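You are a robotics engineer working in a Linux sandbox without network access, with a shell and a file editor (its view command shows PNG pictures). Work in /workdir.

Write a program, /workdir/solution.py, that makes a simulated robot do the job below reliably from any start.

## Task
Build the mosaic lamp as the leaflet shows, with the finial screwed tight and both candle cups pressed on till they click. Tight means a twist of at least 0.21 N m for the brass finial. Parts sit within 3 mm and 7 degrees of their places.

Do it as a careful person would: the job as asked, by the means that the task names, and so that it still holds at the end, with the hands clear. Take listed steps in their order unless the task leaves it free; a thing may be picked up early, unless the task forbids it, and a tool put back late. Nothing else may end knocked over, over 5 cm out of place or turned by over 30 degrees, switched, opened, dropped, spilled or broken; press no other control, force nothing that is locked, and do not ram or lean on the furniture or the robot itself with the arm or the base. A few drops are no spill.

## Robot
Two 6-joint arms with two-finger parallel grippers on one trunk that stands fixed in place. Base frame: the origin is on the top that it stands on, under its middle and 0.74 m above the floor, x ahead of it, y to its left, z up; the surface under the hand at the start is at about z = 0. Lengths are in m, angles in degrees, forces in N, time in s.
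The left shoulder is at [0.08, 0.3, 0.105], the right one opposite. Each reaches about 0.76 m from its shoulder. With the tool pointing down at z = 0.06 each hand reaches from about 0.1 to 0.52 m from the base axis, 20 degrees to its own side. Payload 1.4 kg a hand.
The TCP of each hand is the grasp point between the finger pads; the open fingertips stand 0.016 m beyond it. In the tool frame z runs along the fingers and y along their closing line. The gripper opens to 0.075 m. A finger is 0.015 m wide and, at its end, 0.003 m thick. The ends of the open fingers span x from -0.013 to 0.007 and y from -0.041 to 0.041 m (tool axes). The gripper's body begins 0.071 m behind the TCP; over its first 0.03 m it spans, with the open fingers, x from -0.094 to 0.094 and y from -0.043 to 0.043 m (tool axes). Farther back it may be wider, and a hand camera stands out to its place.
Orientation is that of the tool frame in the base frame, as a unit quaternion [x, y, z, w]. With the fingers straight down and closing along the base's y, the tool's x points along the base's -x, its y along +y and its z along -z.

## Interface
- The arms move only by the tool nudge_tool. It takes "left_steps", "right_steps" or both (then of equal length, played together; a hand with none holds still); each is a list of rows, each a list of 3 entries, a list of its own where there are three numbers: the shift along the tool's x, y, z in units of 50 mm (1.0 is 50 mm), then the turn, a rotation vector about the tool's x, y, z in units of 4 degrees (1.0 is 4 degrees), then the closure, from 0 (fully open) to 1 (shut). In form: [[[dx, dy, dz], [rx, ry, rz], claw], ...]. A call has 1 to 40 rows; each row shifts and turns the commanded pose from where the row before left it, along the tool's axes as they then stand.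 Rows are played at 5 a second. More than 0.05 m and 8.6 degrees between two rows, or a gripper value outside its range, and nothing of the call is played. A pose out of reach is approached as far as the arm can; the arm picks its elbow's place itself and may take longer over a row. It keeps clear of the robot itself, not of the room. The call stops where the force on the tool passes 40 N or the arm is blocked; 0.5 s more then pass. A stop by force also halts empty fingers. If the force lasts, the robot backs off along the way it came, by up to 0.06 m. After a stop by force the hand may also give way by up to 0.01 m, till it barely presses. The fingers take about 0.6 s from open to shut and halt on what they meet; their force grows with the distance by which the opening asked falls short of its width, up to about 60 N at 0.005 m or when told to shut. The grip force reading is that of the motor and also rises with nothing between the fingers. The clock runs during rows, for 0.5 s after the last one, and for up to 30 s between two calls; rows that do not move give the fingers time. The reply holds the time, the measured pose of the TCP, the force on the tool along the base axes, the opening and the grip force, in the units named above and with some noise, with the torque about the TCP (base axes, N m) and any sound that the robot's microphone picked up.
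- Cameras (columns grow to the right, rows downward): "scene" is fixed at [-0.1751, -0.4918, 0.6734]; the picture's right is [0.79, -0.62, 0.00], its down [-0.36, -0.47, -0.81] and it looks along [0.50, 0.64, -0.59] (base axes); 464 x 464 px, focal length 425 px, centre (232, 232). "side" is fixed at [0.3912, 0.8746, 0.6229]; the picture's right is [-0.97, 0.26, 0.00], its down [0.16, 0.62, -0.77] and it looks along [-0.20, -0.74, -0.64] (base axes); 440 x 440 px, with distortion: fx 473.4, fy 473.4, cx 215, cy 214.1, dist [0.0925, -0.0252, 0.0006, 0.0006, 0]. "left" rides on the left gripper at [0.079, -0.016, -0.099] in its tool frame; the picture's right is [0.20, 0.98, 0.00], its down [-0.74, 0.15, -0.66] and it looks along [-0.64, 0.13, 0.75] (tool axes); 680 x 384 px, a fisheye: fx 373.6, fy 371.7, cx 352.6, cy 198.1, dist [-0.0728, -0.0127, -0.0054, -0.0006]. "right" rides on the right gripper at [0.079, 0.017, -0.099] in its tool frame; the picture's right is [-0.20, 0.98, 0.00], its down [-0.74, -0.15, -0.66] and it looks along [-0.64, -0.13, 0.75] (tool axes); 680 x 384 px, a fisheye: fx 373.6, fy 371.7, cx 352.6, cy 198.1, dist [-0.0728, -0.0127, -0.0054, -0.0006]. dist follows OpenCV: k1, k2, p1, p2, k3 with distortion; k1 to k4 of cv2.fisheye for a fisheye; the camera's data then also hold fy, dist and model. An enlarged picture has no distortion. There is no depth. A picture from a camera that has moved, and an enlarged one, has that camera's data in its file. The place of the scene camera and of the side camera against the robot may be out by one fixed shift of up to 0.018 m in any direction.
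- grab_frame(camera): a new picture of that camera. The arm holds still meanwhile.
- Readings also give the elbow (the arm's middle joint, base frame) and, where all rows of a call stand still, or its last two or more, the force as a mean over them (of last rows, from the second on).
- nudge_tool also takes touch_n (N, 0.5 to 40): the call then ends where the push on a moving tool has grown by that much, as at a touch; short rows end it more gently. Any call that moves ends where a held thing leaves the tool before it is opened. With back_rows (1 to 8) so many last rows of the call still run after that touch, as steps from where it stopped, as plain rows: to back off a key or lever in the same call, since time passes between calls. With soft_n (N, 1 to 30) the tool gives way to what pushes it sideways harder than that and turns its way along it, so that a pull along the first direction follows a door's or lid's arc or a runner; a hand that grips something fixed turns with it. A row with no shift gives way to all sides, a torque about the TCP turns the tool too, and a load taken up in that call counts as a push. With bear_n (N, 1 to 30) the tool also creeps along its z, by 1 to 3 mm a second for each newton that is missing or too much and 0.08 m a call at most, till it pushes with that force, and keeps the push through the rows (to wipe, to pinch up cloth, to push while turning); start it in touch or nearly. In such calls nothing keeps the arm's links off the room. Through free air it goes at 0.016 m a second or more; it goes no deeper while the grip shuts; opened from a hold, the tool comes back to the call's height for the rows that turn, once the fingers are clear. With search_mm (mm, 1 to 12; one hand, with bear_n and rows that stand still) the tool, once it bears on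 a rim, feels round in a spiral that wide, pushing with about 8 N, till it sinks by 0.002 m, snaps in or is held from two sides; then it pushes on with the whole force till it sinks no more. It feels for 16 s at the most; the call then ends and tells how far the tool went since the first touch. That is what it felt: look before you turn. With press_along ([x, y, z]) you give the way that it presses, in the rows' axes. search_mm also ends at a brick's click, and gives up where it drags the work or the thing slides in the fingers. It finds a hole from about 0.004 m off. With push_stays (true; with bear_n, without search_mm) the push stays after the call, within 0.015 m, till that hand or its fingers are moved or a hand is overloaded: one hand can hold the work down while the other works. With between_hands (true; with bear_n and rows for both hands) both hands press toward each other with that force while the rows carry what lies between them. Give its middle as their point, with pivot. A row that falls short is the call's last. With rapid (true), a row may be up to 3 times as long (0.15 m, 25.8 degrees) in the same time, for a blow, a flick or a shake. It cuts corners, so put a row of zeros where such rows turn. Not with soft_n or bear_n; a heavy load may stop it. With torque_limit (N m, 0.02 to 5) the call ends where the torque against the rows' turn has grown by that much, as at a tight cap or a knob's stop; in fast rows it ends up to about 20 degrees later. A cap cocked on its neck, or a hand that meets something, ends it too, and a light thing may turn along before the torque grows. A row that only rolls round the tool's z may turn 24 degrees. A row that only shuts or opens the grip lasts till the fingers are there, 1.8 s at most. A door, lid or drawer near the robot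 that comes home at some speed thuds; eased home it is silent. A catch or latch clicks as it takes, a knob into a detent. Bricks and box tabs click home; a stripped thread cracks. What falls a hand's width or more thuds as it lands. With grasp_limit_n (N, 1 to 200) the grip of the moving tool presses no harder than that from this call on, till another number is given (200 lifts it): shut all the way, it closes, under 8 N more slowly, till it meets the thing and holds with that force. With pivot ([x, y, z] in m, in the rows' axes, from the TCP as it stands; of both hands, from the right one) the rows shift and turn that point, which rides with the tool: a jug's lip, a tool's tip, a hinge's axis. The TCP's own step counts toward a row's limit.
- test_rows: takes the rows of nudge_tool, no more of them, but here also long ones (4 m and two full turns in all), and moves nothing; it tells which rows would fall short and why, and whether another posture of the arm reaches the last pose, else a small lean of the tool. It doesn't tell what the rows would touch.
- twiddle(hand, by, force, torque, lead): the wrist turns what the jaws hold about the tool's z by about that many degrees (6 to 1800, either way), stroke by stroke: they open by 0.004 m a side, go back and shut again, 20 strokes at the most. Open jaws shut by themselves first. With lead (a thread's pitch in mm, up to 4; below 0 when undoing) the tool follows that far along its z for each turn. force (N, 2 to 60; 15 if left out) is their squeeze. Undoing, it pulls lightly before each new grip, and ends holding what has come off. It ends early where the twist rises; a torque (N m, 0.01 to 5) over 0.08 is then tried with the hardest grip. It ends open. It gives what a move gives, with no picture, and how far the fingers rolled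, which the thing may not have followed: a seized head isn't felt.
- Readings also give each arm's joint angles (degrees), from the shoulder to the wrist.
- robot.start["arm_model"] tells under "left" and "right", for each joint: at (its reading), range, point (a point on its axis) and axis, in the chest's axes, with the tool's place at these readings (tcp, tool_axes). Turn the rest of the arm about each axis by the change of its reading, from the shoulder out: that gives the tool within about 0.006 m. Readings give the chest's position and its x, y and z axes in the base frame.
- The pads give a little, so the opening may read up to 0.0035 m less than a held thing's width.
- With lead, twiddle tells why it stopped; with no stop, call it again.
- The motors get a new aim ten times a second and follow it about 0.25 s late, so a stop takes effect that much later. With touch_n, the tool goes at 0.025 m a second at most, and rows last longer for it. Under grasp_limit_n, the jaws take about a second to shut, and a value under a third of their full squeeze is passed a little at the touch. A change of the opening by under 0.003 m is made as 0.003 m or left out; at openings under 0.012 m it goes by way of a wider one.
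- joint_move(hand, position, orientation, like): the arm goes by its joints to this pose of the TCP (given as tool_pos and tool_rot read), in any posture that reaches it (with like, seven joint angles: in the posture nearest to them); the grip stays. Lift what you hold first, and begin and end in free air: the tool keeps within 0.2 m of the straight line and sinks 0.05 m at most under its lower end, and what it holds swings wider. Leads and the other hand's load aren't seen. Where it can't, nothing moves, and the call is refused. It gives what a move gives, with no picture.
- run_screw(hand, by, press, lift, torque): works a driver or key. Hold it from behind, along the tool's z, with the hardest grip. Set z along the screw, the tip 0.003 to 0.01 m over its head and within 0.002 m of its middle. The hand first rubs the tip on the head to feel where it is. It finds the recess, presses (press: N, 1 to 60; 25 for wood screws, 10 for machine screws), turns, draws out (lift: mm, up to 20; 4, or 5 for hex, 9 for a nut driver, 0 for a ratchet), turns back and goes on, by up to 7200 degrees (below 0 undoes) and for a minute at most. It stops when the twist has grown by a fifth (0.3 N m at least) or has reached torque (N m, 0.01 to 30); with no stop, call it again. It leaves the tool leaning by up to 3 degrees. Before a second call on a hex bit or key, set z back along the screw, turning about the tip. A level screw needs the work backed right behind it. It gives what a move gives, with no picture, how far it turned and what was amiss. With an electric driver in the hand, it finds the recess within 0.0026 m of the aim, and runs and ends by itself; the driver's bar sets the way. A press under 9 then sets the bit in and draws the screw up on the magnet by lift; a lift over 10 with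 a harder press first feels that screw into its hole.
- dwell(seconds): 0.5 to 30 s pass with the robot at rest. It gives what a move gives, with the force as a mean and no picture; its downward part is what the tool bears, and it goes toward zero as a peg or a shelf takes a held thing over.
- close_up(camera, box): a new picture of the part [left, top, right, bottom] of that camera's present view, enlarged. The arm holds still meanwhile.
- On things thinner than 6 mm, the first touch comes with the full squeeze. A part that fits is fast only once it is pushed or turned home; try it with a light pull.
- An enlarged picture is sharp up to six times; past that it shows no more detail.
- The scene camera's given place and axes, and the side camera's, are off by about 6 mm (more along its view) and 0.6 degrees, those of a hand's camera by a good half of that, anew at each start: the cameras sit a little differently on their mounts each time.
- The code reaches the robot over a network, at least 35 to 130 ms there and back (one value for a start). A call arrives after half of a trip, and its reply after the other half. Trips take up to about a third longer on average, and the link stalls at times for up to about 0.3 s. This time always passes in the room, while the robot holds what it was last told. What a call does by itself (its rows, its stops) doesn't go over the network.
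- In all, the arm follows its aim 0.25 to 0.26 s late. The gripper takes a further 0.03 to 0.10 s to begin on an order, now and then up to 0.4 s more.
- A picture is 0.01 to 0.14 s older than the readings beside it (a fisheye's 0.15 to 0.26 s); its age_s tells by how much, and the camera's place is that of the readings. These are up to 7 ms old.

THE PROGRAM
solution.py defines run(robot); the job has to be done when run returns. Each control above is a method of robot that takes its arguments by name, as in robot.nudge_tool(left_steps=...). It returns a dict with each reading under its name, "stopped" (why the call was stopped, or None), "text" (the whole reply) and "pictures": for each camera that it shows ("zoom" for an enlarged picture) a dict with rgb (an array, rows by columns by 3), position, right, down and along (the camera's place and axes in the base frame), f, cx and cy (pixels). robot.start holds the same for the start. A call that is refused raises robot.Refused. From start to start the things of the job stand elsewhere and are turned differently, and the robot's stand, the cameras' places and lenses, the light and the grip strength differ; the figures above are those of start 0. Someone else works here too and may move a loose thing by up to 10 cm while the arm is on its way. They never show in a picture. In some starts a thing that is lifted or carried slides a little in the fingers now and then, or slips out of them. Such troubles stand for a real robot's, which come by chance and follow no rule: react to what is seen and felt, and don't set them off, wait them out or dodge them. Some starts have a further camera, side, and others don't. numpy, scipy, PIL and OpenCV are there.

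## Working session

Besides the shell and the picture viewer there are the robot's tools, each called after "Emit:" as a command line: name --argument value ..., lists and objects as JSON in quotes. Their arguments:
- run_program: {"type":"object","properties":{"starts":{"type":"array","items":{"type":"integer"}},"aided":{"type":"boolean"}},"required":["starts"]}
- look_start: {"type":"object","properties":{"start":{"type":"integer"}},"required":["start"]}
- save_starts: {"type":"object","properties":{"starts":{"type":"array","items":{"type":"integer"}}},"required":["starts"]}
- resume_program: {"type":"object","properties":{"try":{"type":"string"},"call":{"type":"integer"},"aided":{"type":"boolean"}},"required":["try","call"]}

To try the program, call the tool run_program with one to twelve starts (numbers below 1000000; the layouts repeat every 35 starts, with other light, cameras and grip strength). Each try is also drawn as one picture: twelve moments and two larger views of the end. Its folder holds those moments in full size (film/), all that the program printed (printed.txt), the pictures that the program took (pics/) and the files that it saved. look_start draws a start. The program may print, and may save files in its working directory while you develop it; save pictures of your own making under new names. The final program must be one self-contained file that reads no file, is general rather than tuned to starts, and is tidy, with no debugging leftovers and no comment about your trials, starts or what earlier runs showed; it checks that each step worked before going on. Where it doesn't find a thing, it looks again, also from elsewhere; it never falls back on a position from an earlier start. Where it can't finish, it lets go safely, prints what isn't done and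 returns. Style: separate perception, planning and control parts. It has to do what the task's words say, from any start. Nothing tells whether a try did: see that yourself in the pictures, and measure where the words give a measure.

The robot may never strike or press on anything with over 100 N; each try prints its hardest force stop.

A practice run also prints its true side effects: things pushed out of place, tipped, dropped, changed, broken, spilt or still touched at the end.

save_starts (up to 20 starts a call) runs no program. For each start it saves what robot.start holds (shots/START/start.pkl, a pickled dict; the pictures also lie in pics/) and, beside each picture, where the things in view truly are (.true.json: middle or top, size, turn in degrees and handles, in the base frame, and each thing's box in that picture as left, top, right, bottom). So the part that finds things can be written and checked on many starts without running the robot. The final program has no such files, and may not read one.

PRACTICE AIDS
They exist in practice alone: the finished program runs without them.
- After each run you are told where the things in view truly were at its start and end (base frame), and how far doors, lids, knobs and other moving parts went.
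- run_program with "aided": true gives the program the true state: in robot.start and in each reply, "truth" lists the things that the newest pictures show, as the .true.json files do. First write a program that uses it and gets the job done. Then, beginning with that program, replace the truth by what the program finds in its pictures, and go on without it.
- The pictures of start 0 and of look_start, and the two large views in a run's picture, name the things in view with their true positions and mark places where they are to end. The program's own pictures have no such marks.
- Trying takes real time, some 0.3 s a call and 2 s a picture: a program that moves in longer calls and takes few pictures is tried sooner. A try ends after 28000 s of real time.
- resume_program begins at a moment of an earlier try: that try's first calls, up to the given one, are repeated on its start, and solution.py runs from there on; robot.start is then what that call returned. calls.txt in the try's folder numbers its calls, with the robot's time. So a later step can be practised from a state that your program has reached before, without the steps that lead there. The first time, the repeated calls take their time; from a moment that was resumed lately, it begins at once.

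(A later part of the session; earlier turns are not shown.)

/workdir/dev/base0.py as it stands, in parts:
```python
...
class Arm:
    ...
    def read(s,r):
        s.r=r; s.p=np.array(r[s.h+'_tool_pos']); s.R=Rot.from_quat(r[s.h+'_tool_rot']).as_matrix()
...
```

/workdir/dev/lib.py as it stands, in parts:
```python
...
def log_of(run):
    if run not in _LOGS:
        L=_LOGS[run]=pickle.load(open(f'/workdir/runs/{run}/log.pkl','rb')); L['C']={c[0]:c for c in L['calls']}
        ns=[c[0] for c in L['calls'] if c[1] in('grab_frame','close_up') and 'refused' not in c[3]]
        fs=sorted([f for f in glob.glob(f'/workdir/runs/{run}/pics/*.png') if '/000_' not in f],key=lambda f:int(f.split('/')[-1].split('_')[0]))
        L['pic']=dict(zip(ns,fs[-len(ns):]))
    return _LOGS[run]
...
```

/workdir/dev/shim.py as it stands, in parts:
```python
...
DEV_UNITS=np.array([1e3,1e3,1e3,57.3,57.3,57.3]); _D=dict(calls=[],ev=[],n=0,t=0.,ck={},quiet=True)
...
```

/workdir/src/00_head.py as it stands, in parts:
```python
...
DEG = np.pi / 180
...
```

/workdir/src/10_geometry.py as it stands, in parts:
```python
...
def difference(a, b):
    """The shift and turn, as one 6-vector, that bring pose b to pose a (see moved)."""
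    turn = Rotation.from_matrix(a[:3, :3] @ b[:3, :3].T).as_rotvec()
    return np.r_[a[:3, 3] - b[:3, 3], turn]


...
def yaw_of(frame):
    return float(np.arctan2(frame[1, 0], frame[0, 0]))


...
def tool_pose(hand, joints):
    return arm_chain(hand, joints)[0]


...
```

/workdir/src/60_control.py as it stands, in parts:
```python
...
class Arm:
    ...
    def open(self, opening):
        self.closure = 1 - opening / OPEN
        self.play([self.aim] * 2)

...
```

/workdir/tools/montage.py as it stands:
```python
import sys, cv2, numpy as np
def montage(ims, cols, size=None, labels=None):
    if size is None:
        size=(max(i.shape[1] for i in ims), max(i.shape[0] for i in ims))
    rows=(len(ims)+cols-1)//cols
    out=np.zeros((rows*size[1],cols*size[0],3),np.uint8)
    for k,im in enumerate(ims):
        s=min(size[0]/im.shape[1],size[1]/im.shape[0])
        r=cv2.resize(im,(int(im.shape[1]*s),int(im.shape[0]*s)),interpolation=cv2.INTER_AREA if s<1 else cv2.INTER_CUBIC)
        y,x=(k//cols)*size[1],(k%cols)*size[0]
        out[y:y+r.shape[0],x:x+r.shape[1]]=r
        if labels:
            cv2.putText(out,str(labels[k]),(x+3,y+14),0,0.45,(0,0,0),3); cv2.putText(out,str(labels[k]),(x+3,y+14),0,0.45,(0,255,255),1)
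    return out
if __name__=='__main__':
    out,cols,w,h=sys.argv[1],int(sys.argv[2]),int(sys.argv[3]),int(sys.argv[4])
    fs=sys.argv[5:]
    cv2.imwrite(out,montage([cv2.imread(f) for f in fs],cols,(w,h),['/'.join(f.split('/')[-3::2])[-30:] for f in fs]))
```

```bash
cd /workdir && cat src/31_search* src/35_map* src/38_scene*
```

```text
# ======================================================================================
# Perception: searching a picture for parts
# ======================================================================================

SEARCH_CELL = 0.03
COLOUR_OF = {"blue bead": "blue", "red bead": "red", "candle": "white", "shade": "blue"}


def colour_mask(picture, colour):
    red, green, blue = np.moveaxis(cv2.blur(picture.rgb, (3, 3)) + np.float32(6), 2, 0)
    return {"brass": (blue < 0.62 * green) & (red > 0.85 * green) & (red < 2.2 * green),
            "blue": (blue > 1.3 * red) & (blue > 1.05 * green),
            "red": (red > 1.8 * green) & (red > 1.8 * blue),
            "white": (green > 70) & (blue > 0.66 * red) & (red > 0.8 * green)}[colour]


def outline_match(picture, camera, shape, at, placings):
    """How well edges back the outline that a shape has at a pose, for placings near that."""
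    edges = shape.edges(apply(inverse(at), camera[:3, 3]), 90)
    seen = inverse(camera) @ placings
    points, along = (np.einsum("kij,nj->nki", seen[:, :3, :3], edges[:, i:i + 3]) for i in (0, 3))
    pixels = picture.project(points + seen[:, :3, 3])
    ahead = picture.project(points + seen[:, :3, 3] + MM * along) - pixels
    strength = picture.edge_strength(pixels, unit(ahead[..., ::-1] * [1, -1]), 1.5)
    return (strength / (strength + 0.6)).mean(0)


def likely_places(picture, camera, kind, spots, is_vacant):
    """The likeliest upright poses of a part near the given spots, by colour and outline."""
    def whole_match(at):
        return outline_match(picture, camera, shape, at, at[None])[0]

    shape = SHAPES[kind]
    core = Shape(shape.solids[0])
    mask = colour_mask(picture, COLOUR_OF.get(kind, "brass")).astype(np.float32)
    probes = core.middle + 0.75 * (thinned(core.hull, 23) - core.middle)
    share = 0.6 if kind == "candle" else 0.35
    steps = np.arange(-SEARCH_CELL / 2, SEARCH_CELL / 2, 2 * MM)
    cell = np.array(list(product(steps, steps, [0])))
    back, found = inverse(camera), []
    for spot in spots[picture.shows(apply(back, spots + core.middle), -20)]:
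        pixels = picture.project(apply(back, (spot + cell)[:, None] + probes)).astype(np.float32)
        places = spot + cell[cv2.remap(mask, pixels, None, cv2.INTER_NEAREST).mean(1) > share]
        if len(places):
            placings = np.tile(np.eye(4), (len(places), 1, 1))
            placings[:, :3, 3] = places
            match = outline_match(picture, camera, core, pose(spot), placings)
            found.append((match.max(), places[match.argmax()]))
    peaks = []
    for match, place in sorted(found, key=lambda entry: -entry[0]):
        if (len(peaks) < 10 and match > 0.22 and is_vacant(place, core.radius)
                and all(length(place - peak) > 1.6 * core.radius for peak in peaks)):
            peaks.append(place)
    turns = np.arange(0, shape.turn_period or DEG, 3 * DEG)
    poses = [max((pose(place, yaw * UP) for yaw in turns), key=whole_match) for place in peaks]
    return sorted(poses, key=whole_match, reverse=True)[:3]


def fit_fingers(picture, hand, opening):
    """Fits the tool's pose in its own camera's frame, by the fingers' outline."""
    shape, mount = gripper_shape(opening), CAMERA_MOUNT[hand]
    across, along = np.arange(-7, 7.1, 0.7) * MM, np.arange(-14, 14.1, 1.4) * MM
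    placings = np.array([pose(mount[:3, :3] @ shift) for shift in product(across, across, along)])
    match = outline_match(picture, mount, shape, np.eye(4), placings)
    return fit_shape(picture, shape, inverse(mount) @ placings[match.argmax()],
                     covariance(5 * MM, 0.3 * DEG))


# ======================================================================================
# Perception: one estimate of the arms' errors and the parts' places, from all pictures
# ======================================================================================

@dataclass(eq=False)
class View:
    """Where a picture was taken: the joints as read, and the unknowns for their play."""
    hand: str
    joints: np.ndarray
    play: np.ndarray


@dataclass(eq=False)
class Mark:
    """A pose at which something stands still: a first guess, and the unknowns that mend it."""
    guess: np.ndarray
    unknowns: np.ndarray


@dataclass(eq=False)
class Sighting:
    """A mark (or with none, the hand's own fingers) as fitted in a view."""
    view: View
    mark: Mark
    fit: Fit
    linear: tuple = None


class Estimate:
    """Least squares over all sightings.

    For each arm it holds the offsets of its joints, their sag, and the errors in the pose
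    of its base and of its camera.  Poses in the room that come from here are true ones.
    """
    ARM_SIGMAS = np.r_[np.array([1.5, 0.7, 0.7, 2.5, 1.5, 2.5]) * DEG,
                       1e-6, 0.01, 0.01, 0.04, 0.04, 0.04,
                       np.array([10, 8, 5]) * MM, np.array([0.3, 0.6, 0.3]) * DEG,
                       np.array([2.2, 2.2, 4.5]) * MM, np.array([0.2, 0.2, 0.2]) * DEG]
    PLAY_SIGMAS = np.array([0.13, 0.05, 0.05, 0.1, 0.1, 0.12]) * DEG
    USUAL_SAG = np.array([0, 0.016, 0.005, 0.11, 0.11, 0.05])

    def __init__(self):
        self.values, self.sigmas, self.spread = np.zeros(0), np.zeros(0), np.zeros((0, 0))
        self.arms = {hand: self.new_unknowns(self.ARM_SIGMAS) for hand in HANDS}
        self.sightings = []

    def new_unknowns(self, sigmas):
        self.values = np.r_[self.values, np.zeros(len(sigmas))]
        self.sigmas = np.r_[self.sigmas, sigmas]
        self.spread = block_diag(self.spread, np.diag(sigmas) ** 2)
        return np.arange(len(self.values) - len(sigmas), len(self.values))

    def new_view(self, hand, joints):
        return View(hand, joints, self.new_unknowns(self.PLAY_SIGMAS))

    def new_mark(self, guess, sigmas):
        return Mark(guess, self.new_unknowns(sigmas))

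    def place(self, mark):
        return moved(mark.guess, *self.values[mark.unknowns].reshape(2, 3))

    def base(self, hand):
        shift, turn = self.values[self.arms[hand][12:18]].reshape(2, 3)
        return pose(ARM_BASE[hand] + shift, turn) @ pose(-ARM_BASE[hand])

    def mount(self, hand):
        return CAMERA_MOUNT[hand] @ pose(*self.values[self.arms[hand][18:]].reshape(2, 3))

    def joint_errors(self, hand, joints, view=None):
        offsets, sag = self.values[self.arms[hand][:12]].reshape(2, 6)
        play = self.values[view.play] if view else 0
        return offsets + (self.USUAL_SAG + sag) * weight_levers(hand, joints) + play

    def tool(self, hand, joints, view=None):
        """The tool's true pose at these readings, with the joints' play as in the view."""
        return self.base(hand) @ tool_pose(hand, joints + self.joint_errors(hand, joints, view))

    def joints(self, hand, tool, view=None):
        """The readings at which the tool truly has this pose, or None."""
        joints = joints_for(hand, inverse(self.base(hand)) @ tool)
        if joints is None:
            return None
        return joints - self.joint_errors(hand, joints - self.values[self.arms[hand][:6]], view)

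    def camera(self, view):
        return self.tool(view.hand, view.joints, view) @ self.mount(view.hand)

    def predict(self, view, mark):
        """A mark's pose in the camera's frame, the unknowns behind it and its slopes by them."""
        hand, arm = view.hand, self.arms[view.hand]
        if mark is None:
            seen = inverse(self.mount(hand))
            return seen, arm[18:], -lever(seen[:3, 3])
        back, place = inverse(self.camera(view)), self.place(mark)
        seen, into_camera = back @ place, block_diag(back[:3, :3], back[:3, :3])
        joints = view.joints + self.joint_errors(hand, view.joints, view)
        by_joints = (lever(place[:3, 3] - self.tool(hand, view.joints, view)[:3, 3])
                     @ jacobian(hand, joints))
        by_arm = np.c_[by_joints, by_joints, by_joints * weight_levers(hand, view.joints),
                       lever(place[:3, 3] - ARM_BASE[hand])]
        return (seen, np.r_[view.play, arm, mark.unknowns],
                np.c_[-into_camera @ by_arm, -lever(seen[:3, 3]), into_camera])

    def expect(self, view, mark):
        """A mark's pose in the camera's frame, and its covariance."""
        seen, unknowns, slopes = self.predict(view, mark)
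        return seen, slopes @ self.spread[np.ix_(unknowns, unknowns)] @ slopes.T

    def surprise(self, view, mark, fit):
        """By how many sigmas a fit differs from what was expected of the mark."""
        return fit.blend(*self.expect(view, mark))[1]

    def add(self, view, mark, fit):
        self.sightings.append(Sighting(view, mark, fit))
        for _ in range(6):
            if self.improve() < 0.001:
                break

    def improve(self):
        """One robust Gauss-Newton step; gives its size."""
        knowledge, pull = np.diag(self.sigmas ** -2), -self.values / self.sigmas ** 2
        for sighting in self.sightings:
            is_new = sighting.linear is None
            unknowns, misfit, slopes = self.misfit(sighting)
            weight = 1 if is_new else 1 / (1 + misfit @ misfit / 25)
            knowledge[np.ix_(unknowns, unknowns)] += weight * slopes.T @ slopes
            pull[unknowns] -= weight * slopes.T @ misfit
        scale = np.outer(self.sigmas, self.sigmas)
        self.spread = np.linalg.inv(knowledge * scale) * scale
        step = self.spread @ pull
        self.values = self.values + step
        return abs(step).max()

    def misfit(self, sighting):
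        """A sighting's unknowns, misfit and slopes; worked out anew when the unknowns change."""
        if sighting.linear:
            unknowns, values, misfit, slopes = sighting.linear
            if abs(self.values[unknowns] - values).max() < 0.003:
                return unknowns, misfit + slopes @ (self.values[unknowns] - values), slopes
        fit = sighting.fit
        seen, unknowns, slopes = self.predict(sighting.view, sighting.mark)
        misfit, slopes = fit.root @ difference(seen, fit.pose) + fit.rest, fit.root @ slopes
        sighting.linear = unknowns, self.values[unknowns], misfit, slopes
        return unknowns, misfit, slopes


# ======================================================================================
# Perception: where the parts are
# ======================================================================================

TRAY_FLOOR = 4 * MM
TABLE_SPOTS = np.array(list(product(np.arange(0.06, 0.56, SEARCH_CELL),
                                    np.arange(-0.72, 0.73, SEARCH_CELL), [0])))
CLEAR_SCORE, SURE_SCORE, GOOD_SCORE, FAINT_SCORE = 0.78, 0.53, 0.42, 0.3
FIT_REACH = 0.025         # a part that may be farther off than this has to be searched for
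GRIP_SIGMAS = np.array([0.9 * MM, 0.4 * MM, 0.9 * MM, 0.6 * DEG, 1.5 * DEG, 1.0 * DEG])


@dataclass(eq=False)
class Part:
    kind: str
    mark: Mark = None         # None while the part is in a hand or its place is not known
    home: Mark = None         # where it was first seen
    last_place: np.ndarray = None
    built_in: bool = False

    @property
    def shape(self):
        return SHAPES[self.kind]

    @property
    def floor(self):
        return 0.0 if self.kind == "foot" else TRAY_FLOOR


@dataclass(eq=False)
class Look:
    """A picture, its view, and the shapes of the hand and its load in the camera's frame."""
    picture: Picture
    view: View
    hand_shapes: list
    sighted: set = field(default_factory=set)


class Scene:
    """Keeps the parts' places up to date from the looks that it is given."""

    def __init__(self, kinds):
        self.estimate = Estimate()
        self.parts = [Part(kind, built_in=kind == "foot") for kind in kinds]
        self.foot = self.parts[kinds.index("foot")]
        self.work_area = []       # points between which nothing but the parts stands
        self.obstacles = []       # points at which the fingers met something unknown
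        self.stem_yaw = 0.0

    def known(self):
        return [part for part in self.parts if part.mark]

    def place(self, part):
        return self.estimate.place(part.mark)

    def on_table(self):
        return [part for part in self.known() if self.place(part)[2, 3] < 0.02]

    def assume(self, part, at, across, height, tilt):
        """Starts a part's place afresh from a guess and its sigmas."""
        yaw = 5 * DEG if part.shape.turn_period else 1e-4
        part.mark = self.estimate.new_mark(at, [across, across, height, tilt, tilt, yaw])

    def screens(self, look, part, seen):
        """All that may hide some of a part with this pose in the camera's frame."""
        def cone(shape, at):
            rays = unit(apply(at, shape.hull))
            middle = unit(rays.mean(0))
            return middle, np.arccos((rays @ middle).min())

        back, found = inverse(self.estimate.camera(look.view)), list(look.hand_shapes)
        middle, width = cone(part.shape, seen)
        for other in self.known():
            at = back @ self.place(other)
            other_middle, other_width = cone(other.shape, at)
            if other is not part and middle @ other_middle > np.cos(width + other_width):
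                found.append((other.shape, at))
        return found

    def doubt(self, look, part):
        """How far aside a known part may be from where a look is expected to show it."""
        return 2.5 * np.sqrt(np.trace(self.estimate.expect(look.view, part.mark)[1][:2, :2]))

    def is_lost(self, look, part):
        return not part.mark or self.doubt(look, part) > FIT_REACH

    def is_wanted(self, look, part):
        """Whether a look is to be searched for a part: for one whose place is not known, or
        for the only one of a kind while the arm is too little calibrated to find it again.
        The finial has to wait till the bracket, whose pads look like it, is accounted for."""
        if part.kind == "finial" and any(
                other.kind == "bracket" and not other.built_in and self.is_lost(look, other)
                for other in self.parts):
            return False
        is_single = sum(other.kind == part.kind for other in self.parts) == 1
        return self.is_lost(look, part) if is_single else not part.mark

    def fit(self, look, part, least_seen, slack=0.0):
        """Fits a part near where it is expected; None if too little of it would be in view."""
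        guess, spread = self.estimate.expect(look.view, part.mark)
        if look.picture.shows(apply(guess, part.shape.hull)).mean() < 0.8 * least_seen:
            return None
        reach = min(self.doubt(look, part), FIT_REACH) + slack
        spread = 3 * spread + covariance(MM + slack / 2, 0.3 * DEG)
        fit = fit_shape(look.picture, part.shape, guess, spread,
                        self.screens(look, part, guess), reach)
        if fit: dev_fit(look, part.kind, fit, self.estimate.surprise(look.view, part.mark, fit))  #DEV
        return fit if fit and fit.seen > least_seen else None

    def keep(self, look, part, fit):
        self.estimate.add(look.view, part.mark, fit)
        look.sighted.add(part)
        part.last_place = self.place(part)[:3, 3]

    def calibrate(self, look):
        """Refines the estimate by the parts that the look shows where they are expected."""
        def coverage(part):
            seen = self.estimate.predict(look.view, part.mark)[0]
            return look.picture.shows(apply(seen, part.shape.hull), 20).mean() - length(seen[:3, 3])

        for part in sorted(set(self.known()) - look.sighted, key=coverage, reverse=True):
            if self.is_lost(look, part):
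                continue
            fit = self.fit(look, part, 0.3 if part.built_in else 0.5)
            if (fit and fit.score > GOOD_SCORE
                    and self.estimate.surprise(look.view, part.mark, fit) < 5):
                self.keep(look, part, fit)

    def calibrate_fingers(self, look, opening):
        fit = fit_fingers(look.picture, look.view.hand, opening)
        if fit: dev_fit(look, "fingers", fit, self.estimate.surprise(look.view, None, fit))  #DEV
        if fit and fit.score > 0.6:
            self.estimate.add(look.view, None, fit)

    def follow(self, look, part, slack):
        """Finds a part that may have shifted by up to slack; tells whether it did."""
        fit = self.fit(look, part, 0.08, slack)
        if not fit or fit.score < GOOD_SCORE:
            return False
        if self.estimate.surprise(look.view, part.mark, fit) > 4.5:
            self.assume(part, self.place(part), 0.01, 2 * MM, 0.5 * DEG)
        self.keep(look, part, fit)
        return True

    def fit_anew(self, look, part, at, reach):
        """Fits a part near a pose in the room that this very view has suggested."""
        seen = inverse(self.estimate.camera(look.view)) @ at
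        spread = covariance(4 * MM, DEG)
        spread[3:, 3:] += np.outer(seen[:3, 2], seen[:3, 2]) * (5 * DEG) ** 2
        fit = fit_shape(look.picture, part.shape, seen, spread, self.screens(look, part, seen), reach)
        if fit: dev_fit(look, "new " + part.kind, fit, 0)  #DEV
        return fit

    def candidates(self, look, part):
        """Poses at which a look seems to show the part standing, the likeliest first."""
        def is_vacant(point, radius):
            return all(self.gap(other, point, radius) > margin for other, margin in margins.items())

        margins = {other: self.doubt(look, other) * (1 if other.kind == part.kind else -1)
                   for other in self.on_table() if other is not part}
        camera = self.estimate.camera(look.view)
        spots = TABLE_SPOTS + UP * part.floor
        spots = spots[np.linalg.norm(spots - camera[:3, 3], axis=1) < 0.48]
        fits = [self.fit_anew(look, part, at, 3 * MM)
                for at in likely_places(look.picture, camera, part.kind, spots, is_vacant)]
        fits = [fit for fit in fits if fit and fit.score > FAINT_SCORE
                and fit.seen > (0.6 if part is self.foot else 0.8)]
        return [camera @ fit.pose for fit in sorted(fits, key=lambda fit: -fit.score)]

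    def confirm(self, look, part, at, height):
        """Takes a candidate for the part if a close look bears it out; height is its z's sigma."""
        fit, before = self.fit_anew(look, part, at, 2 * MM), part.mark
        if not fit or fit.score < (GOOD_SCORE if part is self.foot else SURE_SCORE):
            return False
        if not part.mark:
            self.assume(part, pose([*at[:2, 3], part.floor], UP * yaw_of(at)), 0.05, height, 0.1 * DEG)
        dev_say("confirm", part.kind, bool(before), fit.score, self.estimate.surprise(look.view, part.mark, fit), at[:3, 3] / MM)  #DEV
        if self.estimate.surprise(look.view, part.mark, fit) > 6:
            part.mark = before
            return False
        part.home = part.home or part.mark
        self.keep(look, part, fit)
        return True

    def measure_stem(self, look):
        """How clearly a look shows the square stem, as a score, and how the stem is turned."""
        foot, camera = self.place(self.foot), self.estimate.camera(look.view)
        upright, shoulder = camera[2, :3], apply(foot, UP * SHOULDER_HEIGHT)
        spread = covariance(2 * MM, 0.3 * DEG)
        spread[3:, 3:] += np.outer(upright, upright) * (10 * DEG) ** 2
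        screens = self.screens(look, self.foot, inverse(camera) @ foot)
        best = best_of(fit_shape(look.picture, SHOULDER, inverse(camera) @ pose(shoulder, UP * yaw),
                                 spread, screens, 2 * MM) for yaw in np.arange(0, 90, 7.5) * DEG)
        if best: dev_fit(look, "stem", best, 0); dev_say("stem", wrap(yaw_of(camera @ best.pose), 90 * DEG) / DEG, best.score, "bearing", np.arctan2(*(camera[:3, 3] - shoulder)[1::-1]) / DEG)  #DEV
        return (best.score, wrap(yaw_of(camera @ best.pose), 90 * DEG)) if best else (0.0, 0.0)

    def gap(self, part, point, radius):
        """By how much something round that stood at a point would stay clear of a part."""
        return min(length((apply(self.place(part), solid.origin) - point)[:2])
                   - 0.8 * (radius + solid.radius)
                   for solid in part.shape.solids if isinstance(solid, Lathe))

    def free_spots(self, part):
        """Poses at which parts have stood, and that now have room for this one."""
        owners = [part] if part.shape.turn_period else self.parts
        spots = [self.estimate.place(owner.home) for owner in owners if owner.home]
        return [spot for spot in spots if all(
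            self.gap(other, spot[:3, 3], part.shape.solids[0].radius) > 0 for other in self.on_table())]

    def measure_grip(self, look, part, grip):
        """The pose of a held part in the tool's frame, given the last known one, from which
        it may have slid down or swung round the fingers' line.  None if it isn't seen."""
        def fit_from(guess):
            for reach in (6 * MM, 0, 0):
                fit = fit_shape(look.picture, part.shape, guess, covariance(3 * MM, 4 * DEG),
                                look.hand_shapes[:1], reach)
                guess = fit.pose if fit else guess
            return fit

        tool = inverse(self.estimate.mount(look.view.hand))
        fit = fit_from(tool @ grip)
        if not fit or fit.score < CLEAR_SCORE:
            swung = (pose(PAD_MIDDLE, (0, swing * DEG, 0)) @ pose(-PAD_MIDDLE) @ grip
                     for swing in (-20, -10, 0, 10, 20))
            other = best_of(fit_from(tool @ guess @ pose(-UP * slide * MM))
                            for guess, slide in product(swung, (0, 8)))
            if other and other.score > (fit.score + 0.06 if fit else 0):
                fit = other
        if fit: dev_fit(look, "held " + part.kind, fit, 0)  #DEV
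        if not fit or fit.score < GOOD_SCORE:
            return None
        axes = block_diag(tool[:3, :3], tool[:3, :3]) * GRIP_SIGMAS
        seen, surprise = fit.blend(tool @ grip, axes @ axes.T)
        dev_say("raw grip", difference(inverse(tool) @ fit.pose, grip) * DEV_UNITS, fit.score, float(surprise))  #DEV
        if surprise > 3.5:
            seen = fit.blend(tool @ grip, surprise ** 2 * axes @ axes.T)[0]
        return inverse(tool) @ seen
```

```bash
cd /workdir && ls dev tools runs | head -120 && cat tools/build.py && cat dev/shim.py dev/lib.py dev/ed.py dev/say.sh
```

```text
dev:
base0.py
e1.py
e2.py
e3.py
ed.py
fing.py
fitk.py
fits.py
lib.py
moves.py
prof.py
prof2.py
prof3.py
rect.py
say.sh
sfm.py
shim.py
survey.py
t_brk.py
t_conf.py
t_cup.py
t_det.py
t_grip.py
t_line.py
t_links.py
t_map.py
t_plan.py
t_probe.py
t_probe2.py
t_round.py
t_s.py
t_surv.py
t_tw.py
x_go.py
x_old.py
x_probe.py
x_screw.py
x_strip.py

runs:
003_start0
004_start1
004_start9
005_start9
006_start9
007_start1
007_start9
008_start1
008_start3
008_start4
008_start5
008_start7
008_start9
009_start3
010_start10
010_start3
010_start7
011_start7
012_start7
013_start11
013_start12
013_start13
013_start14
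013_start15
013_start2
014_start11
015_start11
015_start13
015_start15
015_start16
015_start18
015_start19
015_start21
015_start24
015_start25
015_start28

tools:
build.py
montage.py
"""build.py final | dev [extra.py] | resume RUN STEP extra.py"""
import sys,glob,pickle,zlib,base64
src=''.join(open(f).read() for f in sorted(glob.glob('/workdir/src/*.py'))); a=sys.argv[1:]
if a[0]=='final':
    out=''.join(l for l in src.splitlines(True) if '#DEV' not in l)
else:
    ck=None; extra=a[1:]
    if a[0]=='resume':
        n,b=pickle.load(open(f'/workdir/runs/{a[1]}/log.pkl','rb'))['ck'][int(a[2])]; ck=(int(a[2]),n,base64.b64encode(zlib.compress(b))); extra=a[3:]; print('resume at call',n)
    out=src+''.join(open(f).read() for f in extra)+f'\n_CK={ck!r}\n'+open('/workdir/dev/shim.py').read()
compile(out,'solution.py','exec'); open('/workdir/solution.py','w').write(out); print(len(out.splitlines()),'lines')

# ---------------- dev shim ----------------
import pickle as _pk, io as _io, time as _time, traceback as _tb, zlib as _zl, base64 as _b64
DEV_UNITS=np.array([1e3,1e3,1e3,57.3,57.3,57.3]); _D=dict(calls=[],ev=[],n=0,t=0.,ck={},quiet=True)
np.set_printoptions(precision=1,suppress=True,linewidth=200)
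def dev_say(*a):
    s=f"[{_D['n']} {_D['t']:.0f}s] "+' '.join(f'{x:.4g}' if isinstance(x,float) else str(x) for x in a); _D['ev'].append(('say',_D['n'],s))
    if not _D['quiet']: print(s)
def dev_fit(look,name,fit,sur):
    o,px,n,way,st,w=fit.dbg[:6]
    _D['ev'].append(('fit',getattr(look.picture,'call',-1),name,fit.score,fit.seen,sur,o.at(fit.pose)[0].astype(np.float32),w.astype(np.float16),fit.pose))
    if _D.get('live'): del fit.dbg
def dev_move(arm,reply):
    _D['ev'].append(('move',_D['n'],arm.hand,dict(cmd=arm.command,aim=arm.aim,q=arm.joints,trim=arm.trim,tool=arm.tool,grip=arm.grip,goal=arm.estimate.tool(arm.hand,arm.aim,arm.view))))
def dev_truth(kind,near):
    key={'blue bead':'blue eye','candle':'votive','shade':'mosaic shade'}.get(kind,kind)
    T=[t for t in (_D['calls'][-1][3].get('truth') or []) if key in t['name']]
    if not T: return ''
    t=min(T,key=lambda t:length(np.array(t['centre'])-near[:3,3])); return [round(t['centre'][0]*1e3),round(t['centre'][1]*1e3),round(t['foot_top_z'][0]*1e3),round(t['yaw']),t['tilt']]
def dev_scene(job):
    sc=job.scene; est=sc.estimate
    dev_say('scene',*[f"{p.kind}:{(sc.place(p)[:3,3]/MM) if p.mark else None}" for p in sc.parts],'yaws',*[yaw_of(sc.place(p))/DEG for p in sc.known() if p.shape.turn_period])
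    for h in HANDS:
        x=est.values[est.arms[h]]; dev_say(h,'off',x[:6]/DEG,'base',x[12:15]/MM,x[15:18]/DEG,'mount',x[18:21]/MM)
class _P(_pk.Pickler):
    def persistent_id(s,o):
        if isinstance(o,type) and globals().get(o.__name__) is o and o.__module__==Job.__module__: return o.__name__
        if isinstance(o,_Log): return '_robot'
class _U(_pk.Unpickler):
    def persistent_load(s,n): return _D['robot'] if n=='_robot' else globals()[n]
def dev_checkpoint(job,step):
    f=_io.BytesIO()
    for a in job.arms.values(): a.lens.rgb=None; a.heard=''; a.frame=None
    est=job.scene.estimate; S=est.spread; est.spread=None; _P(f).dump(job); est.spread=S
    _D['ck'][STEPS.index(step)]=(_D['n'],f.getvalue()); dev_say('== step',STEPS.index(step),KINDS[step.part],'real %.0f'%(_time.time()-_D['t0']))
_Pi=Picture.__init__
def _pinit(s,data): _Pi(s,data); s.call=_D['n']
Picture.__init__=_pinit
_KNOWN=('time','left','right_','right ','chest','every row')
class _Log:
    def __init__(s,r): s._r=r; s.start=r.start; s.Refused=r.Refused; _D['calls'].append((_D['n'],'start',{},s._slim(r.start)))
    def _slim(s,r): return {k:({c:{a:b for a,b in p.items() if a!='rgb'} for c,p in v.items()} if k=='pictures' else v) for k,v in r.items()}
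    def __getattr__(s,name):
        def call(**k):
            _D['n']+=1
            try: r=getattr(s._r,name)(**k)
            except s.Refused as e: _D['calls'].append((_D['n'],name,k,{'refused':str(e)})); dev_say('REFUSED',name,str(e)); raise
            _D['calls'].append((_D['n'],name,k,s._slim(r))); _D['t']=r.get('time',_D['t'])
            odd=[l for l in r['text'].split('\n') if l and not l.startswith(_KNOWN)]
            if odd and name not in('grab_frame','close_up'): dev_say('TEXT',' | '.join(odd)[:260])
            return r
        return call
_run=run
def run(robot):
    _D['t0']=_time.time(); _D['live']=True
    if _CK: _D['n']=_CK[1]
    _D['robot']=R=_Log(robot)
    try:
        if _CK:
            job=_U(_io.BytesIO(_zl.decompress(_b64.b64decode(_CK[2])))).load(); job.scene.estimate.improve(); dev_resume(job,_CK[0])
        else: _run(R)
    except Exception: dev_say('EXC',_tb.format_exc()[-700:])
    _pk.dump({k:_D[k] for k in('calls','ev','ck')},open('log.pkl','wb')); S=[e[2] for e in _D['ev'] if e[0]=='say']; open('say.txt','w').write('\n'.join(S)+'\n'); print(S[-1][-300:],'| real %.0f s'%(_time.time()-_D['t0']))
import sys,glob,pickle; sys.path[:0]=['/workdir/tools','/workdir/dev']
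from montage import montage
for _f in sorted(glob.glob('/workdir/src/*.py')): exec(compile(open(_f).read(),_f,'exec'))
np.set_printoptions(precision=2,suppress=True,linewidth=200)
def draw(pic,fits,S=1,crop=None,extra=()):
    im=cv2.resize(pic.rgb[...,::-1],None,fx=S,fy=S,interpolation=cv2.INTER_CUBIC); allp=[]
    for f in fits:
        if f is None: continue
        o,px,n,way,st,w=f.dbg[:6]; p=(o.at(f.pose)[0]+.5)*S-.5; allp.append(p)
        for a,b in zip(p,w): cv2.circle(im,tuple((a*16).astype(int)),14,(0,255,0) if b>.35 else (255,0,255),-1,cv2.LINE_AA,4)
    for P in extra:
        for a in (pic.project(P)+.5)*S-.5: cv2.circle(im,tuple((a*16).astype(int)),14,(255,255,0),-1,cv2.LINE_AA,4)
    if crop and allp:
        p=np.vstack(allp); lo=np.maximum(p.min(0)-crop,0).astype(int); hi=(p.max(0)+crop).astype(int); im=im[lo[1]:hi[1],lo[0]:hi[0]]
    return im
_CK=None; exec(open('/workdir/dev/shim.py').read()); np.set_printoptions(precision=2)

_LOGS={}
def log_of(run):
    if run not in _LOGS:
        L=_LOGS[run]=pickle.load(open(f'/workdir/runs/{run}/log.pkl','rb')); L['C']={c[0]:c for c in L['calls']}
        ns=[c[0] for c in L['calls'] if c[1] in('grab_frame','close_up') and 'refused' not in c[3]]
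        fs=sorted([f for f in glob.glob(f'/workdir/runs/{run}/pics/*.png') if '/000_' not in f],key=lambda f:int(f.split('/')[-1].split('_')[0]))
        L['pic']=dict(zip(ns,fs[-len(ns):]))
    return _LOGS[run]
def picture_of(run,n):
    L=log_of(run); c=L['C'][n]; d=dict(c[3]['pictures']['zoom' if c[1]=='close_up' else c[2]['camera']]); d['rgb']=cv2.imread(L['pic'][n])[...,::-1].copy(); p=Picture(d); p.call=n; return p
def job_of(run,step):
    _D['robot']=None; job=_U(_io.BytesIO(log_of(run)['ck'][step][1])).load(); job.scene.estimate.improve(); return job
_JOBS={}
def context_of(run,n):
    """picture, true camera pose, hand screens"""
    L=log_of(run)
    if run not in _JOBS: _JOBS[run]=job_of(run,max(L['ck']))
    est=_JOBS[run].scene.estimate; h=L['C'][n][2]['camera']; q=[e[3]['q'] for e in L['ev'] if e[0]=='move' and e[2]==h and e[1]<n][-1]
    return picture_of(run,n), est.tool(h,q)@est.mount(h), [(gripper_shape([c[3][h+'_opening'] for c in L['calls'] if c[0]<=n and h+'_opening' in c[3]][-1]),inverse(est.mount(h)))]

def sub(f,a,b,n=1):
    s=open('/workdir/src/'+f).read(); assert s.count(a)>=1,(f,a); open('/workdir/src/'+f,'w').write(s.replace(a,b) if n==0 else s.replace(a,b,n))
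def between(f,a,b,new):
    s=open('/workdir/src/'+f).read(); i=s.index(a); j=s.index(b,i) if b else len(s); open('/workdir/src/'+f,'w').write(s[:i]+new+s[j:])
#!/bin/bash
# say.sh RUN [grep -v pattern]
grep -v "^ ${2:+\|$2}" /workdir/runs/$1/say.txt | sed 's/  */ /g; s/, /,/g; s/\[ /[/g; s/ \]/]/g; s/\. / /g; s/\.\]/]/g; s/ [0-9]*s\]/]/' | cut -c1-200
```

```bash
cd /workdir && rm -rf src_v3 && cp -r src src_v3 && cat dev/fits.py dev/moves.py dev/t_links.py dev/x_old.py dev/x_go.py && H=400 python3 dev/fits.py /tmp/a.png 015_start28 391,448; dev/say.sh 015_start28 "twist\|turned\|lowered\|press\|confirm" | sed -n '/== step 6/,/== step 8/p' | head -60
```

```text
"""fits.py out RUN call[,call...] [RUN calls ...] : pictures with logged fits"""
import sys; exec(open('/workdir/dev/lib.py').read())
import os
def shot(run,n,L={},marks=True):
    L[run]=log_of(run)
    f=L[run]['pic'][n]; im=cv2.imread(f); k=0
    for e in L[run]['ev']:
        if e[0]=='fit' and e[1]==n:
            if marks:
                for a,b in zip(e[6],e[7]): cv2.circle(im,tuple((a*16).astype(int)),14,(0,255,0) if b>.35 else (255,0,255),-1,cv2.LINE_AA,4)
            k+=1; cv2.putText(im,f'{n} {e[2]} {e[3]:.2f} {e[4]:.2f} {e[5]:.1f}',(4,16*k),0,.5,(0,0,0),3); cv2.putText(im,f'{n} {e[2]} {e[3]:.2f} {e[4]:.2f} {e[5]:.1f}',(4,16*k),0,.5,(255,255,255),1)
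    return im
def sheet(ims,out,H=420,W=1700):
    ims=[cv2.resize(i,(int(i.shape[1]*H/i.shape[0]),H),interpolation=cv2.INTER_AREA) for i in ims]; rows=[[]]
    for i in ims:
        if sum(j.shape[1] for j in rows[-1])+i.shape[1]>W: rows.append([])
        rows[-1].append(i)
    rows=[np.hstack(r) for r in rows]; w=max(r.shape[1] for r in rows)
    cv2.imwrite(out,np.vstack([np.pad(r,((0,0),(0,w-r.shape[1]),(0,0))) for r in rows]))
if __name__=='__main__' and sys.argv[0].endswith('fits.py'):
    a=sys.argv[2:]; sheet([shot(r,int(n),marks=not os.environ.get('PLAIN')) for r,ns in zip(a[::2],a[1::2]) for n in ns.split(',')],sys.argv[1],int(os.environ.get('H',420)))
import sys; exec(open('/workdir/dev/lib.py').read())
L=pickle.load(open(f'/workdir/runs/{sys.argv[1]}/log.pkl','rb')); a,b=int(sys.argv[2]),int(sys.argv[3])
C={c[0]:c for c in L['calls']}
for e in L['ev']:
    if e[0]=='move' and a<=e[1]<=b:
        d=e[3]; h=e[2]; qc=joints_for(h,d['cmd']); r=C[e[1]][3]
        print(e[1],len(C[e[1]][2][h+'_steps']),'q',(d['q']/DEG).round(1),'cmd-q',(qc-d['q'])/DEG,'aim-q',(d['aim']-d['q'])/DEG,'F',r[h+'_contact_force'],'M',r[h+'_moment'])
exec(open('dev/lib.py').read())
ims=[]
for s,cam,hand in ((0,'side','left'),(0,'scene','right'),(3,'scene','right')):
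    st=pickle.load(open(f'shots/{s}/start.pkl','rb')); d=st['pictures'][cam]
    C=pose(d['position'],np.c_[d['right'],d['down'],d['along']]); S=3
    im=cv2.resize(np.array(d['rgb'])[...,::-1],None,fx=S,fy=S,interpolation=cv2.INTER_CUBIC)
    def px(P):
        p=apply(inverse(C),np.atleast_2d(P)); K=np.array([[d['f'],0,d['cx']],[0,d.get('fy',d['f']),d['cy']],[0,0,1]])
        return cv2.projectPoints(p,np.zeros(3),np.zeros(3),K,np.array(d.get('dist',[0]*5),float))[0][:,0]*S
    q=joints_for(hand,pose(st[hand+'_tool_pos'],Rotation.from_quat(st[hand+'_tool_rot']).as_matrix())); t,p,a=arm_chain(hand,q); y=p[0][1]
    for x in np.arange(0.3,.6,.05):
        for z in np.arange(.2,.46,.05):
            c=px([x,y,z])[0].astype(int); cv2.circle(im,tuple(c),3,(0,255,255),-1); cv2.putText(im,f'{x*100:.0f},{z*100:.0f}',tuple(c+3),0,.4,(0,0,255),1)
    P=px(np.vstack([p,t[:3,3]])); cv2.polylines(im,[P.astype(np.int32)],False,(0,255,0),2); print(p*1e3)
    c=P[3].astype(int); lo=np.maximum(c-(350,250),0); ims.append(im[lo[1]:lo[1]+650,lo[0]:lo[0]+620])
exec(open('dev/fits.py').read().split('\n',2)[2]); sheet(ims,'/tmp/a.png',H=620,W=1900)

def dev_patch(job,k):
    sc=job.scene
    for p in sc.parts[:k+1]: p.built_in=True
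    for a in job.arms.values(): a.has_moved=True
    if not hasattr(sc,'foot'):
        sc.foot=sc.parts[0]; sc.obstacles=[]
        for p,w in zip(sc.parts[:7],sc.work_area): p.home=sc.estimate.new_mark(pose(w),[1e-4]*6)
        for p in sc.parts[7:]: p.home=p.mark

def dev_resume(job,k):
    dev_patch(job,k)
    for step in STEPS[k:]:
        dev_checkpoint(job, step)
        job.carry_out(step)
    job.withdraw()
[355] == step 6 cup real 1308
[357] TEXT every row is in reach
[357] anyhow cup right -35 0.37 0.42
[362] TEXT the right forearm leant on something,up to 18 N
[363] TEXT the right forearm leant on something,up to 29 N
[364] TROUBLE the fingers met something beside the cup [166,-282,4,90,0]
[368] TEXT every row is in reach
[368] anyhow cup right -30 0.19 0.19
[377] shut 0.0571 [0.1 -2.3 1.2 -1 0.1 0.1]
[378] aside [337.7 106.6 3.3]
[387] plan cup right 17 0.53 0.77
[391] TROUBLE the cup is not where it was [331,111,4,-110,0]
[395] placed 0 [-0.1 0 -0.1 0 0 0] [166,-392,4,90,0]
[399] placed 0 [-0.1 0.1 -0.4 0 0 0] [166,-392,4,90,0]
[404] placed 0 [-0.2 0.1 -0.4 0 0 0] [166,-392,4,90,0]
[425] found cup [333.2 105.1 8.1]
[425] plan cup right 17 0.58 0.78
[433] shut 0.0549 [-2.2 -0.3 -0.4 -0.1 -0.2 0.1]
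[434] TROUBLE the part slipped out of the fingers [328,107,4,-108,0]
[444] found cup [328.5 107.2 6.2]
[444] plan cup right 17 0.34 0.78
[448] TROUBLE the cup is not where it was [328,107,4,-108,0]
[452] placed 0 [-0 0 -0.1 0 0 0] [328,107,4,-108,0]
[457] placed 0 [-0.1 0 -0.2 0 0 0] [328,107,4,-108,0]
[461] placed 0 [-0.1 0 -0.2 0 0 0] [328,107,4,-108,0]
[466] found cup [328.5 107 5.9]
[466] plan cup right 17 0.14 0.78
[475] shut 0.0565 [-0.7 -0.2 0.6 -0.2 -0.1 -0]
[480] raw grip [-0.2 0.2 -0.3 0.2 -0.3 -0.1] 0.6663 0.7405
[480] grip [-0.2 0.2 -0.2 0.2 -0.3 -0.1] opening 0.0565
[480] base True ['bracket','bell','foot'] [-0.3 -0.2 0.7] from foot [-1.2 -80 118.8]
[484] above [0.1 -0 0.7 0.1 0.1 0]
[496] placed 1 [-0.6 -0.5 0.8 0.3 -0.4 -0] [285,-150,120,-58,0]
[496] == step 7 cup real 1790
[497] TEXT every row is in reach
[497] plan cup right 14 0.66 0.69
[505] shut 0.056 [-0.6 0 -0.6 -0.1 0.1 0.3]
[506] TROUBLE the part slipped out of the fingers [167,-390,4,80,0]
[522] found cup [166.1 -391.6 6.7]
[524] TEXT every row is in reach
[524] plan cup right 14 0.67 0.69
[532] shut 0.0565 [0.1 -0.4 0.6 0 0 0]
[537] raw grip [0 0.3 0.4 -0.2 -0.1 0] 0.7065 0.8133
[537] grip [0 0.3 0.4 -0.1 -0.1 0.1] opening 0.0565
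[537] base True ['finial'] [-0.1 0.1 0] from foot [0.3 80.2 119]
[541] above [0.2 0.2 -0.6 -0.1 0.1 0]
[553] placed 1 [-1.1 -0.3 0.8 0.1 -0.5 0] [285,10,120,-130,0]
[553] == step 8 candle real 1965
```

View /tmp/a.png

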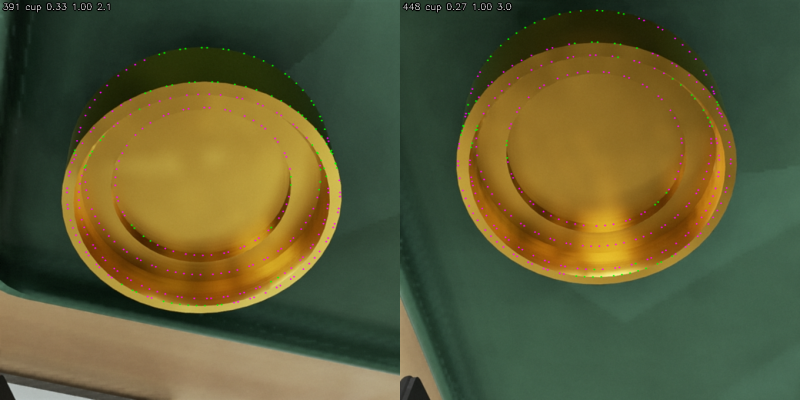

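```bash
cd /workdir && grep -H "left the tool" runs/*/say.txt | cut -c1-190; grep -H -A0 "slipped" runs/*/say.txt | cut -c1-160; cat > dev/t_drift.py <<'E'
import sys; exec(open('/workdir/dev/lib.py').read())
np.set_printoptions(precision=1)
L=log_of(sys.argv[1]); a,b=int(sys.argv[2]),int(sys.argv[3])
for e in L['ev']:
    if e[0]=='move' and a<=e[1]<=b:
        d=e[3]; h=e[2]; c=L['C'][e[1]]; r=c[3]
        print(e[1],len(c[2][h+'_steps']),{k[:3]:v for k,v in c[2].items() if 'steps' not in k},'yaw %.0f'%(yaw_of(d['cmd'])/DEG),difference(tool_pose(h,d['q']),d['cmd'])*DEV_UNITS,'op %.0f'%(r[h+'_opening']*1e3),(r['stopped'] or '')[:20])
E
grep "== step [56]" runs/015_start19/say.txt runs/015_start13/say.txt
```

```text
runs/009_start3/say.txt:[200 378s] TEXT stopped in row 7 (right hand): the held thing left the tool; the commanded pose is now the measured one
runs/012_start7/say.txt:[468 761s] TEXT stopped in row 3 (left hand): the held thing left the tool; the commanded pose is now the measured one
runs/015_start11/say.txt:[187 288s] TEXT stopped in row 6 (left hand): the held thing left the tool; the commanded pose is now the measured one
runs/015_start11/say.txt:[535 913s] TEXT stopped in row 6 (right hand): the held thing left the tool; the commanded pose is now the measured one
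runs/015_start13/say.txt:[114 173s] TEXT stopped in row 6 (left hand): the held thing left the tool; the commanded pose is now the measured one
runs/015_start19/say.txt:[322 625s] TEXT stopped in row 12 (left hand): the held thing left the tool; the commanded pose is now the measured one
runs/015_start19/say.txt:[408 749s] TEXT stopped in row 7 (left hand): the held thing left the tool; the commanded pose is now the measured one
runs/015_start21/say.txt:[421 752s] TEXT heard: thud | stopped in row 9 (right hand): the held thing left the tool; the commanded pose is now the measured one
runs/015_start28/say.txt:[434 785s] TEXT hardest press of base, trunk or arm so far: 35 N | stopped in row 7 (right hand): the held thing left the tool; the commanded pose is now the measure
runs/015_start28/say.txt:[506 896s] TEXT hardest press of base, trunk or arm so far: 35 N | stopped in row 7 (right hand): the held thing left the tool; the commanded pose is now the measure
runs/012_start7/say.txt:    raise Trouble("the part slipped out of the fingers")
runs/012_start7/say.txt:<run_path>.Trouble: the part slipped out of the fingers
--
runs/015_start11/say.txt:[187 288s] TROUBLE the part slipped out of the fingers [261, 196, 4, -88, 0]
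--
runs/015_start11/say.txt:[535 913s] TROUBLE the part slipped out of the fingers [281, -384, 1, -97, 96]
--
runs/015_start13/say.txt:[114 173s] TROUBLE the part slipped out of the fingers [188, 190, 4, -85, 0]
--
runs/015_start19/say.txt:[322 625s] TROUBLE the part slipped out of the fingers [335, 180, 148, 78, 0]
--
runs/015_start19/say.txt:[408 749s] TROUBLE the part slipped out of the fingers [219, -136, 4, 81, 0]
--
runs/015_start21/say.txt:[421 752s] TROUBLE the part slipped out of the fingers [284, -150, 120, -124, 0]
--
runs/015_start28/say.txt:[434 785s] TROUBLE the part slipped out of the fingers [328, 107, 4, -108, 0]
--
runs/015_start28/say.txt:[506 896s] TROUBLE the part slipped out of the fingers [167, -390, 4, 80, 0]
runs/015_start19/say.txt:[235 354s] == step 5 finial real 674
runs/015_start19/say.txt:[370 696s] == step 6 cup real 1429
runs/015_start13/say.txt:[260 392s] == step 5 finial real 744
runs/015_start13/say.txt:[369 691s] == step 6 cup real 1445
```

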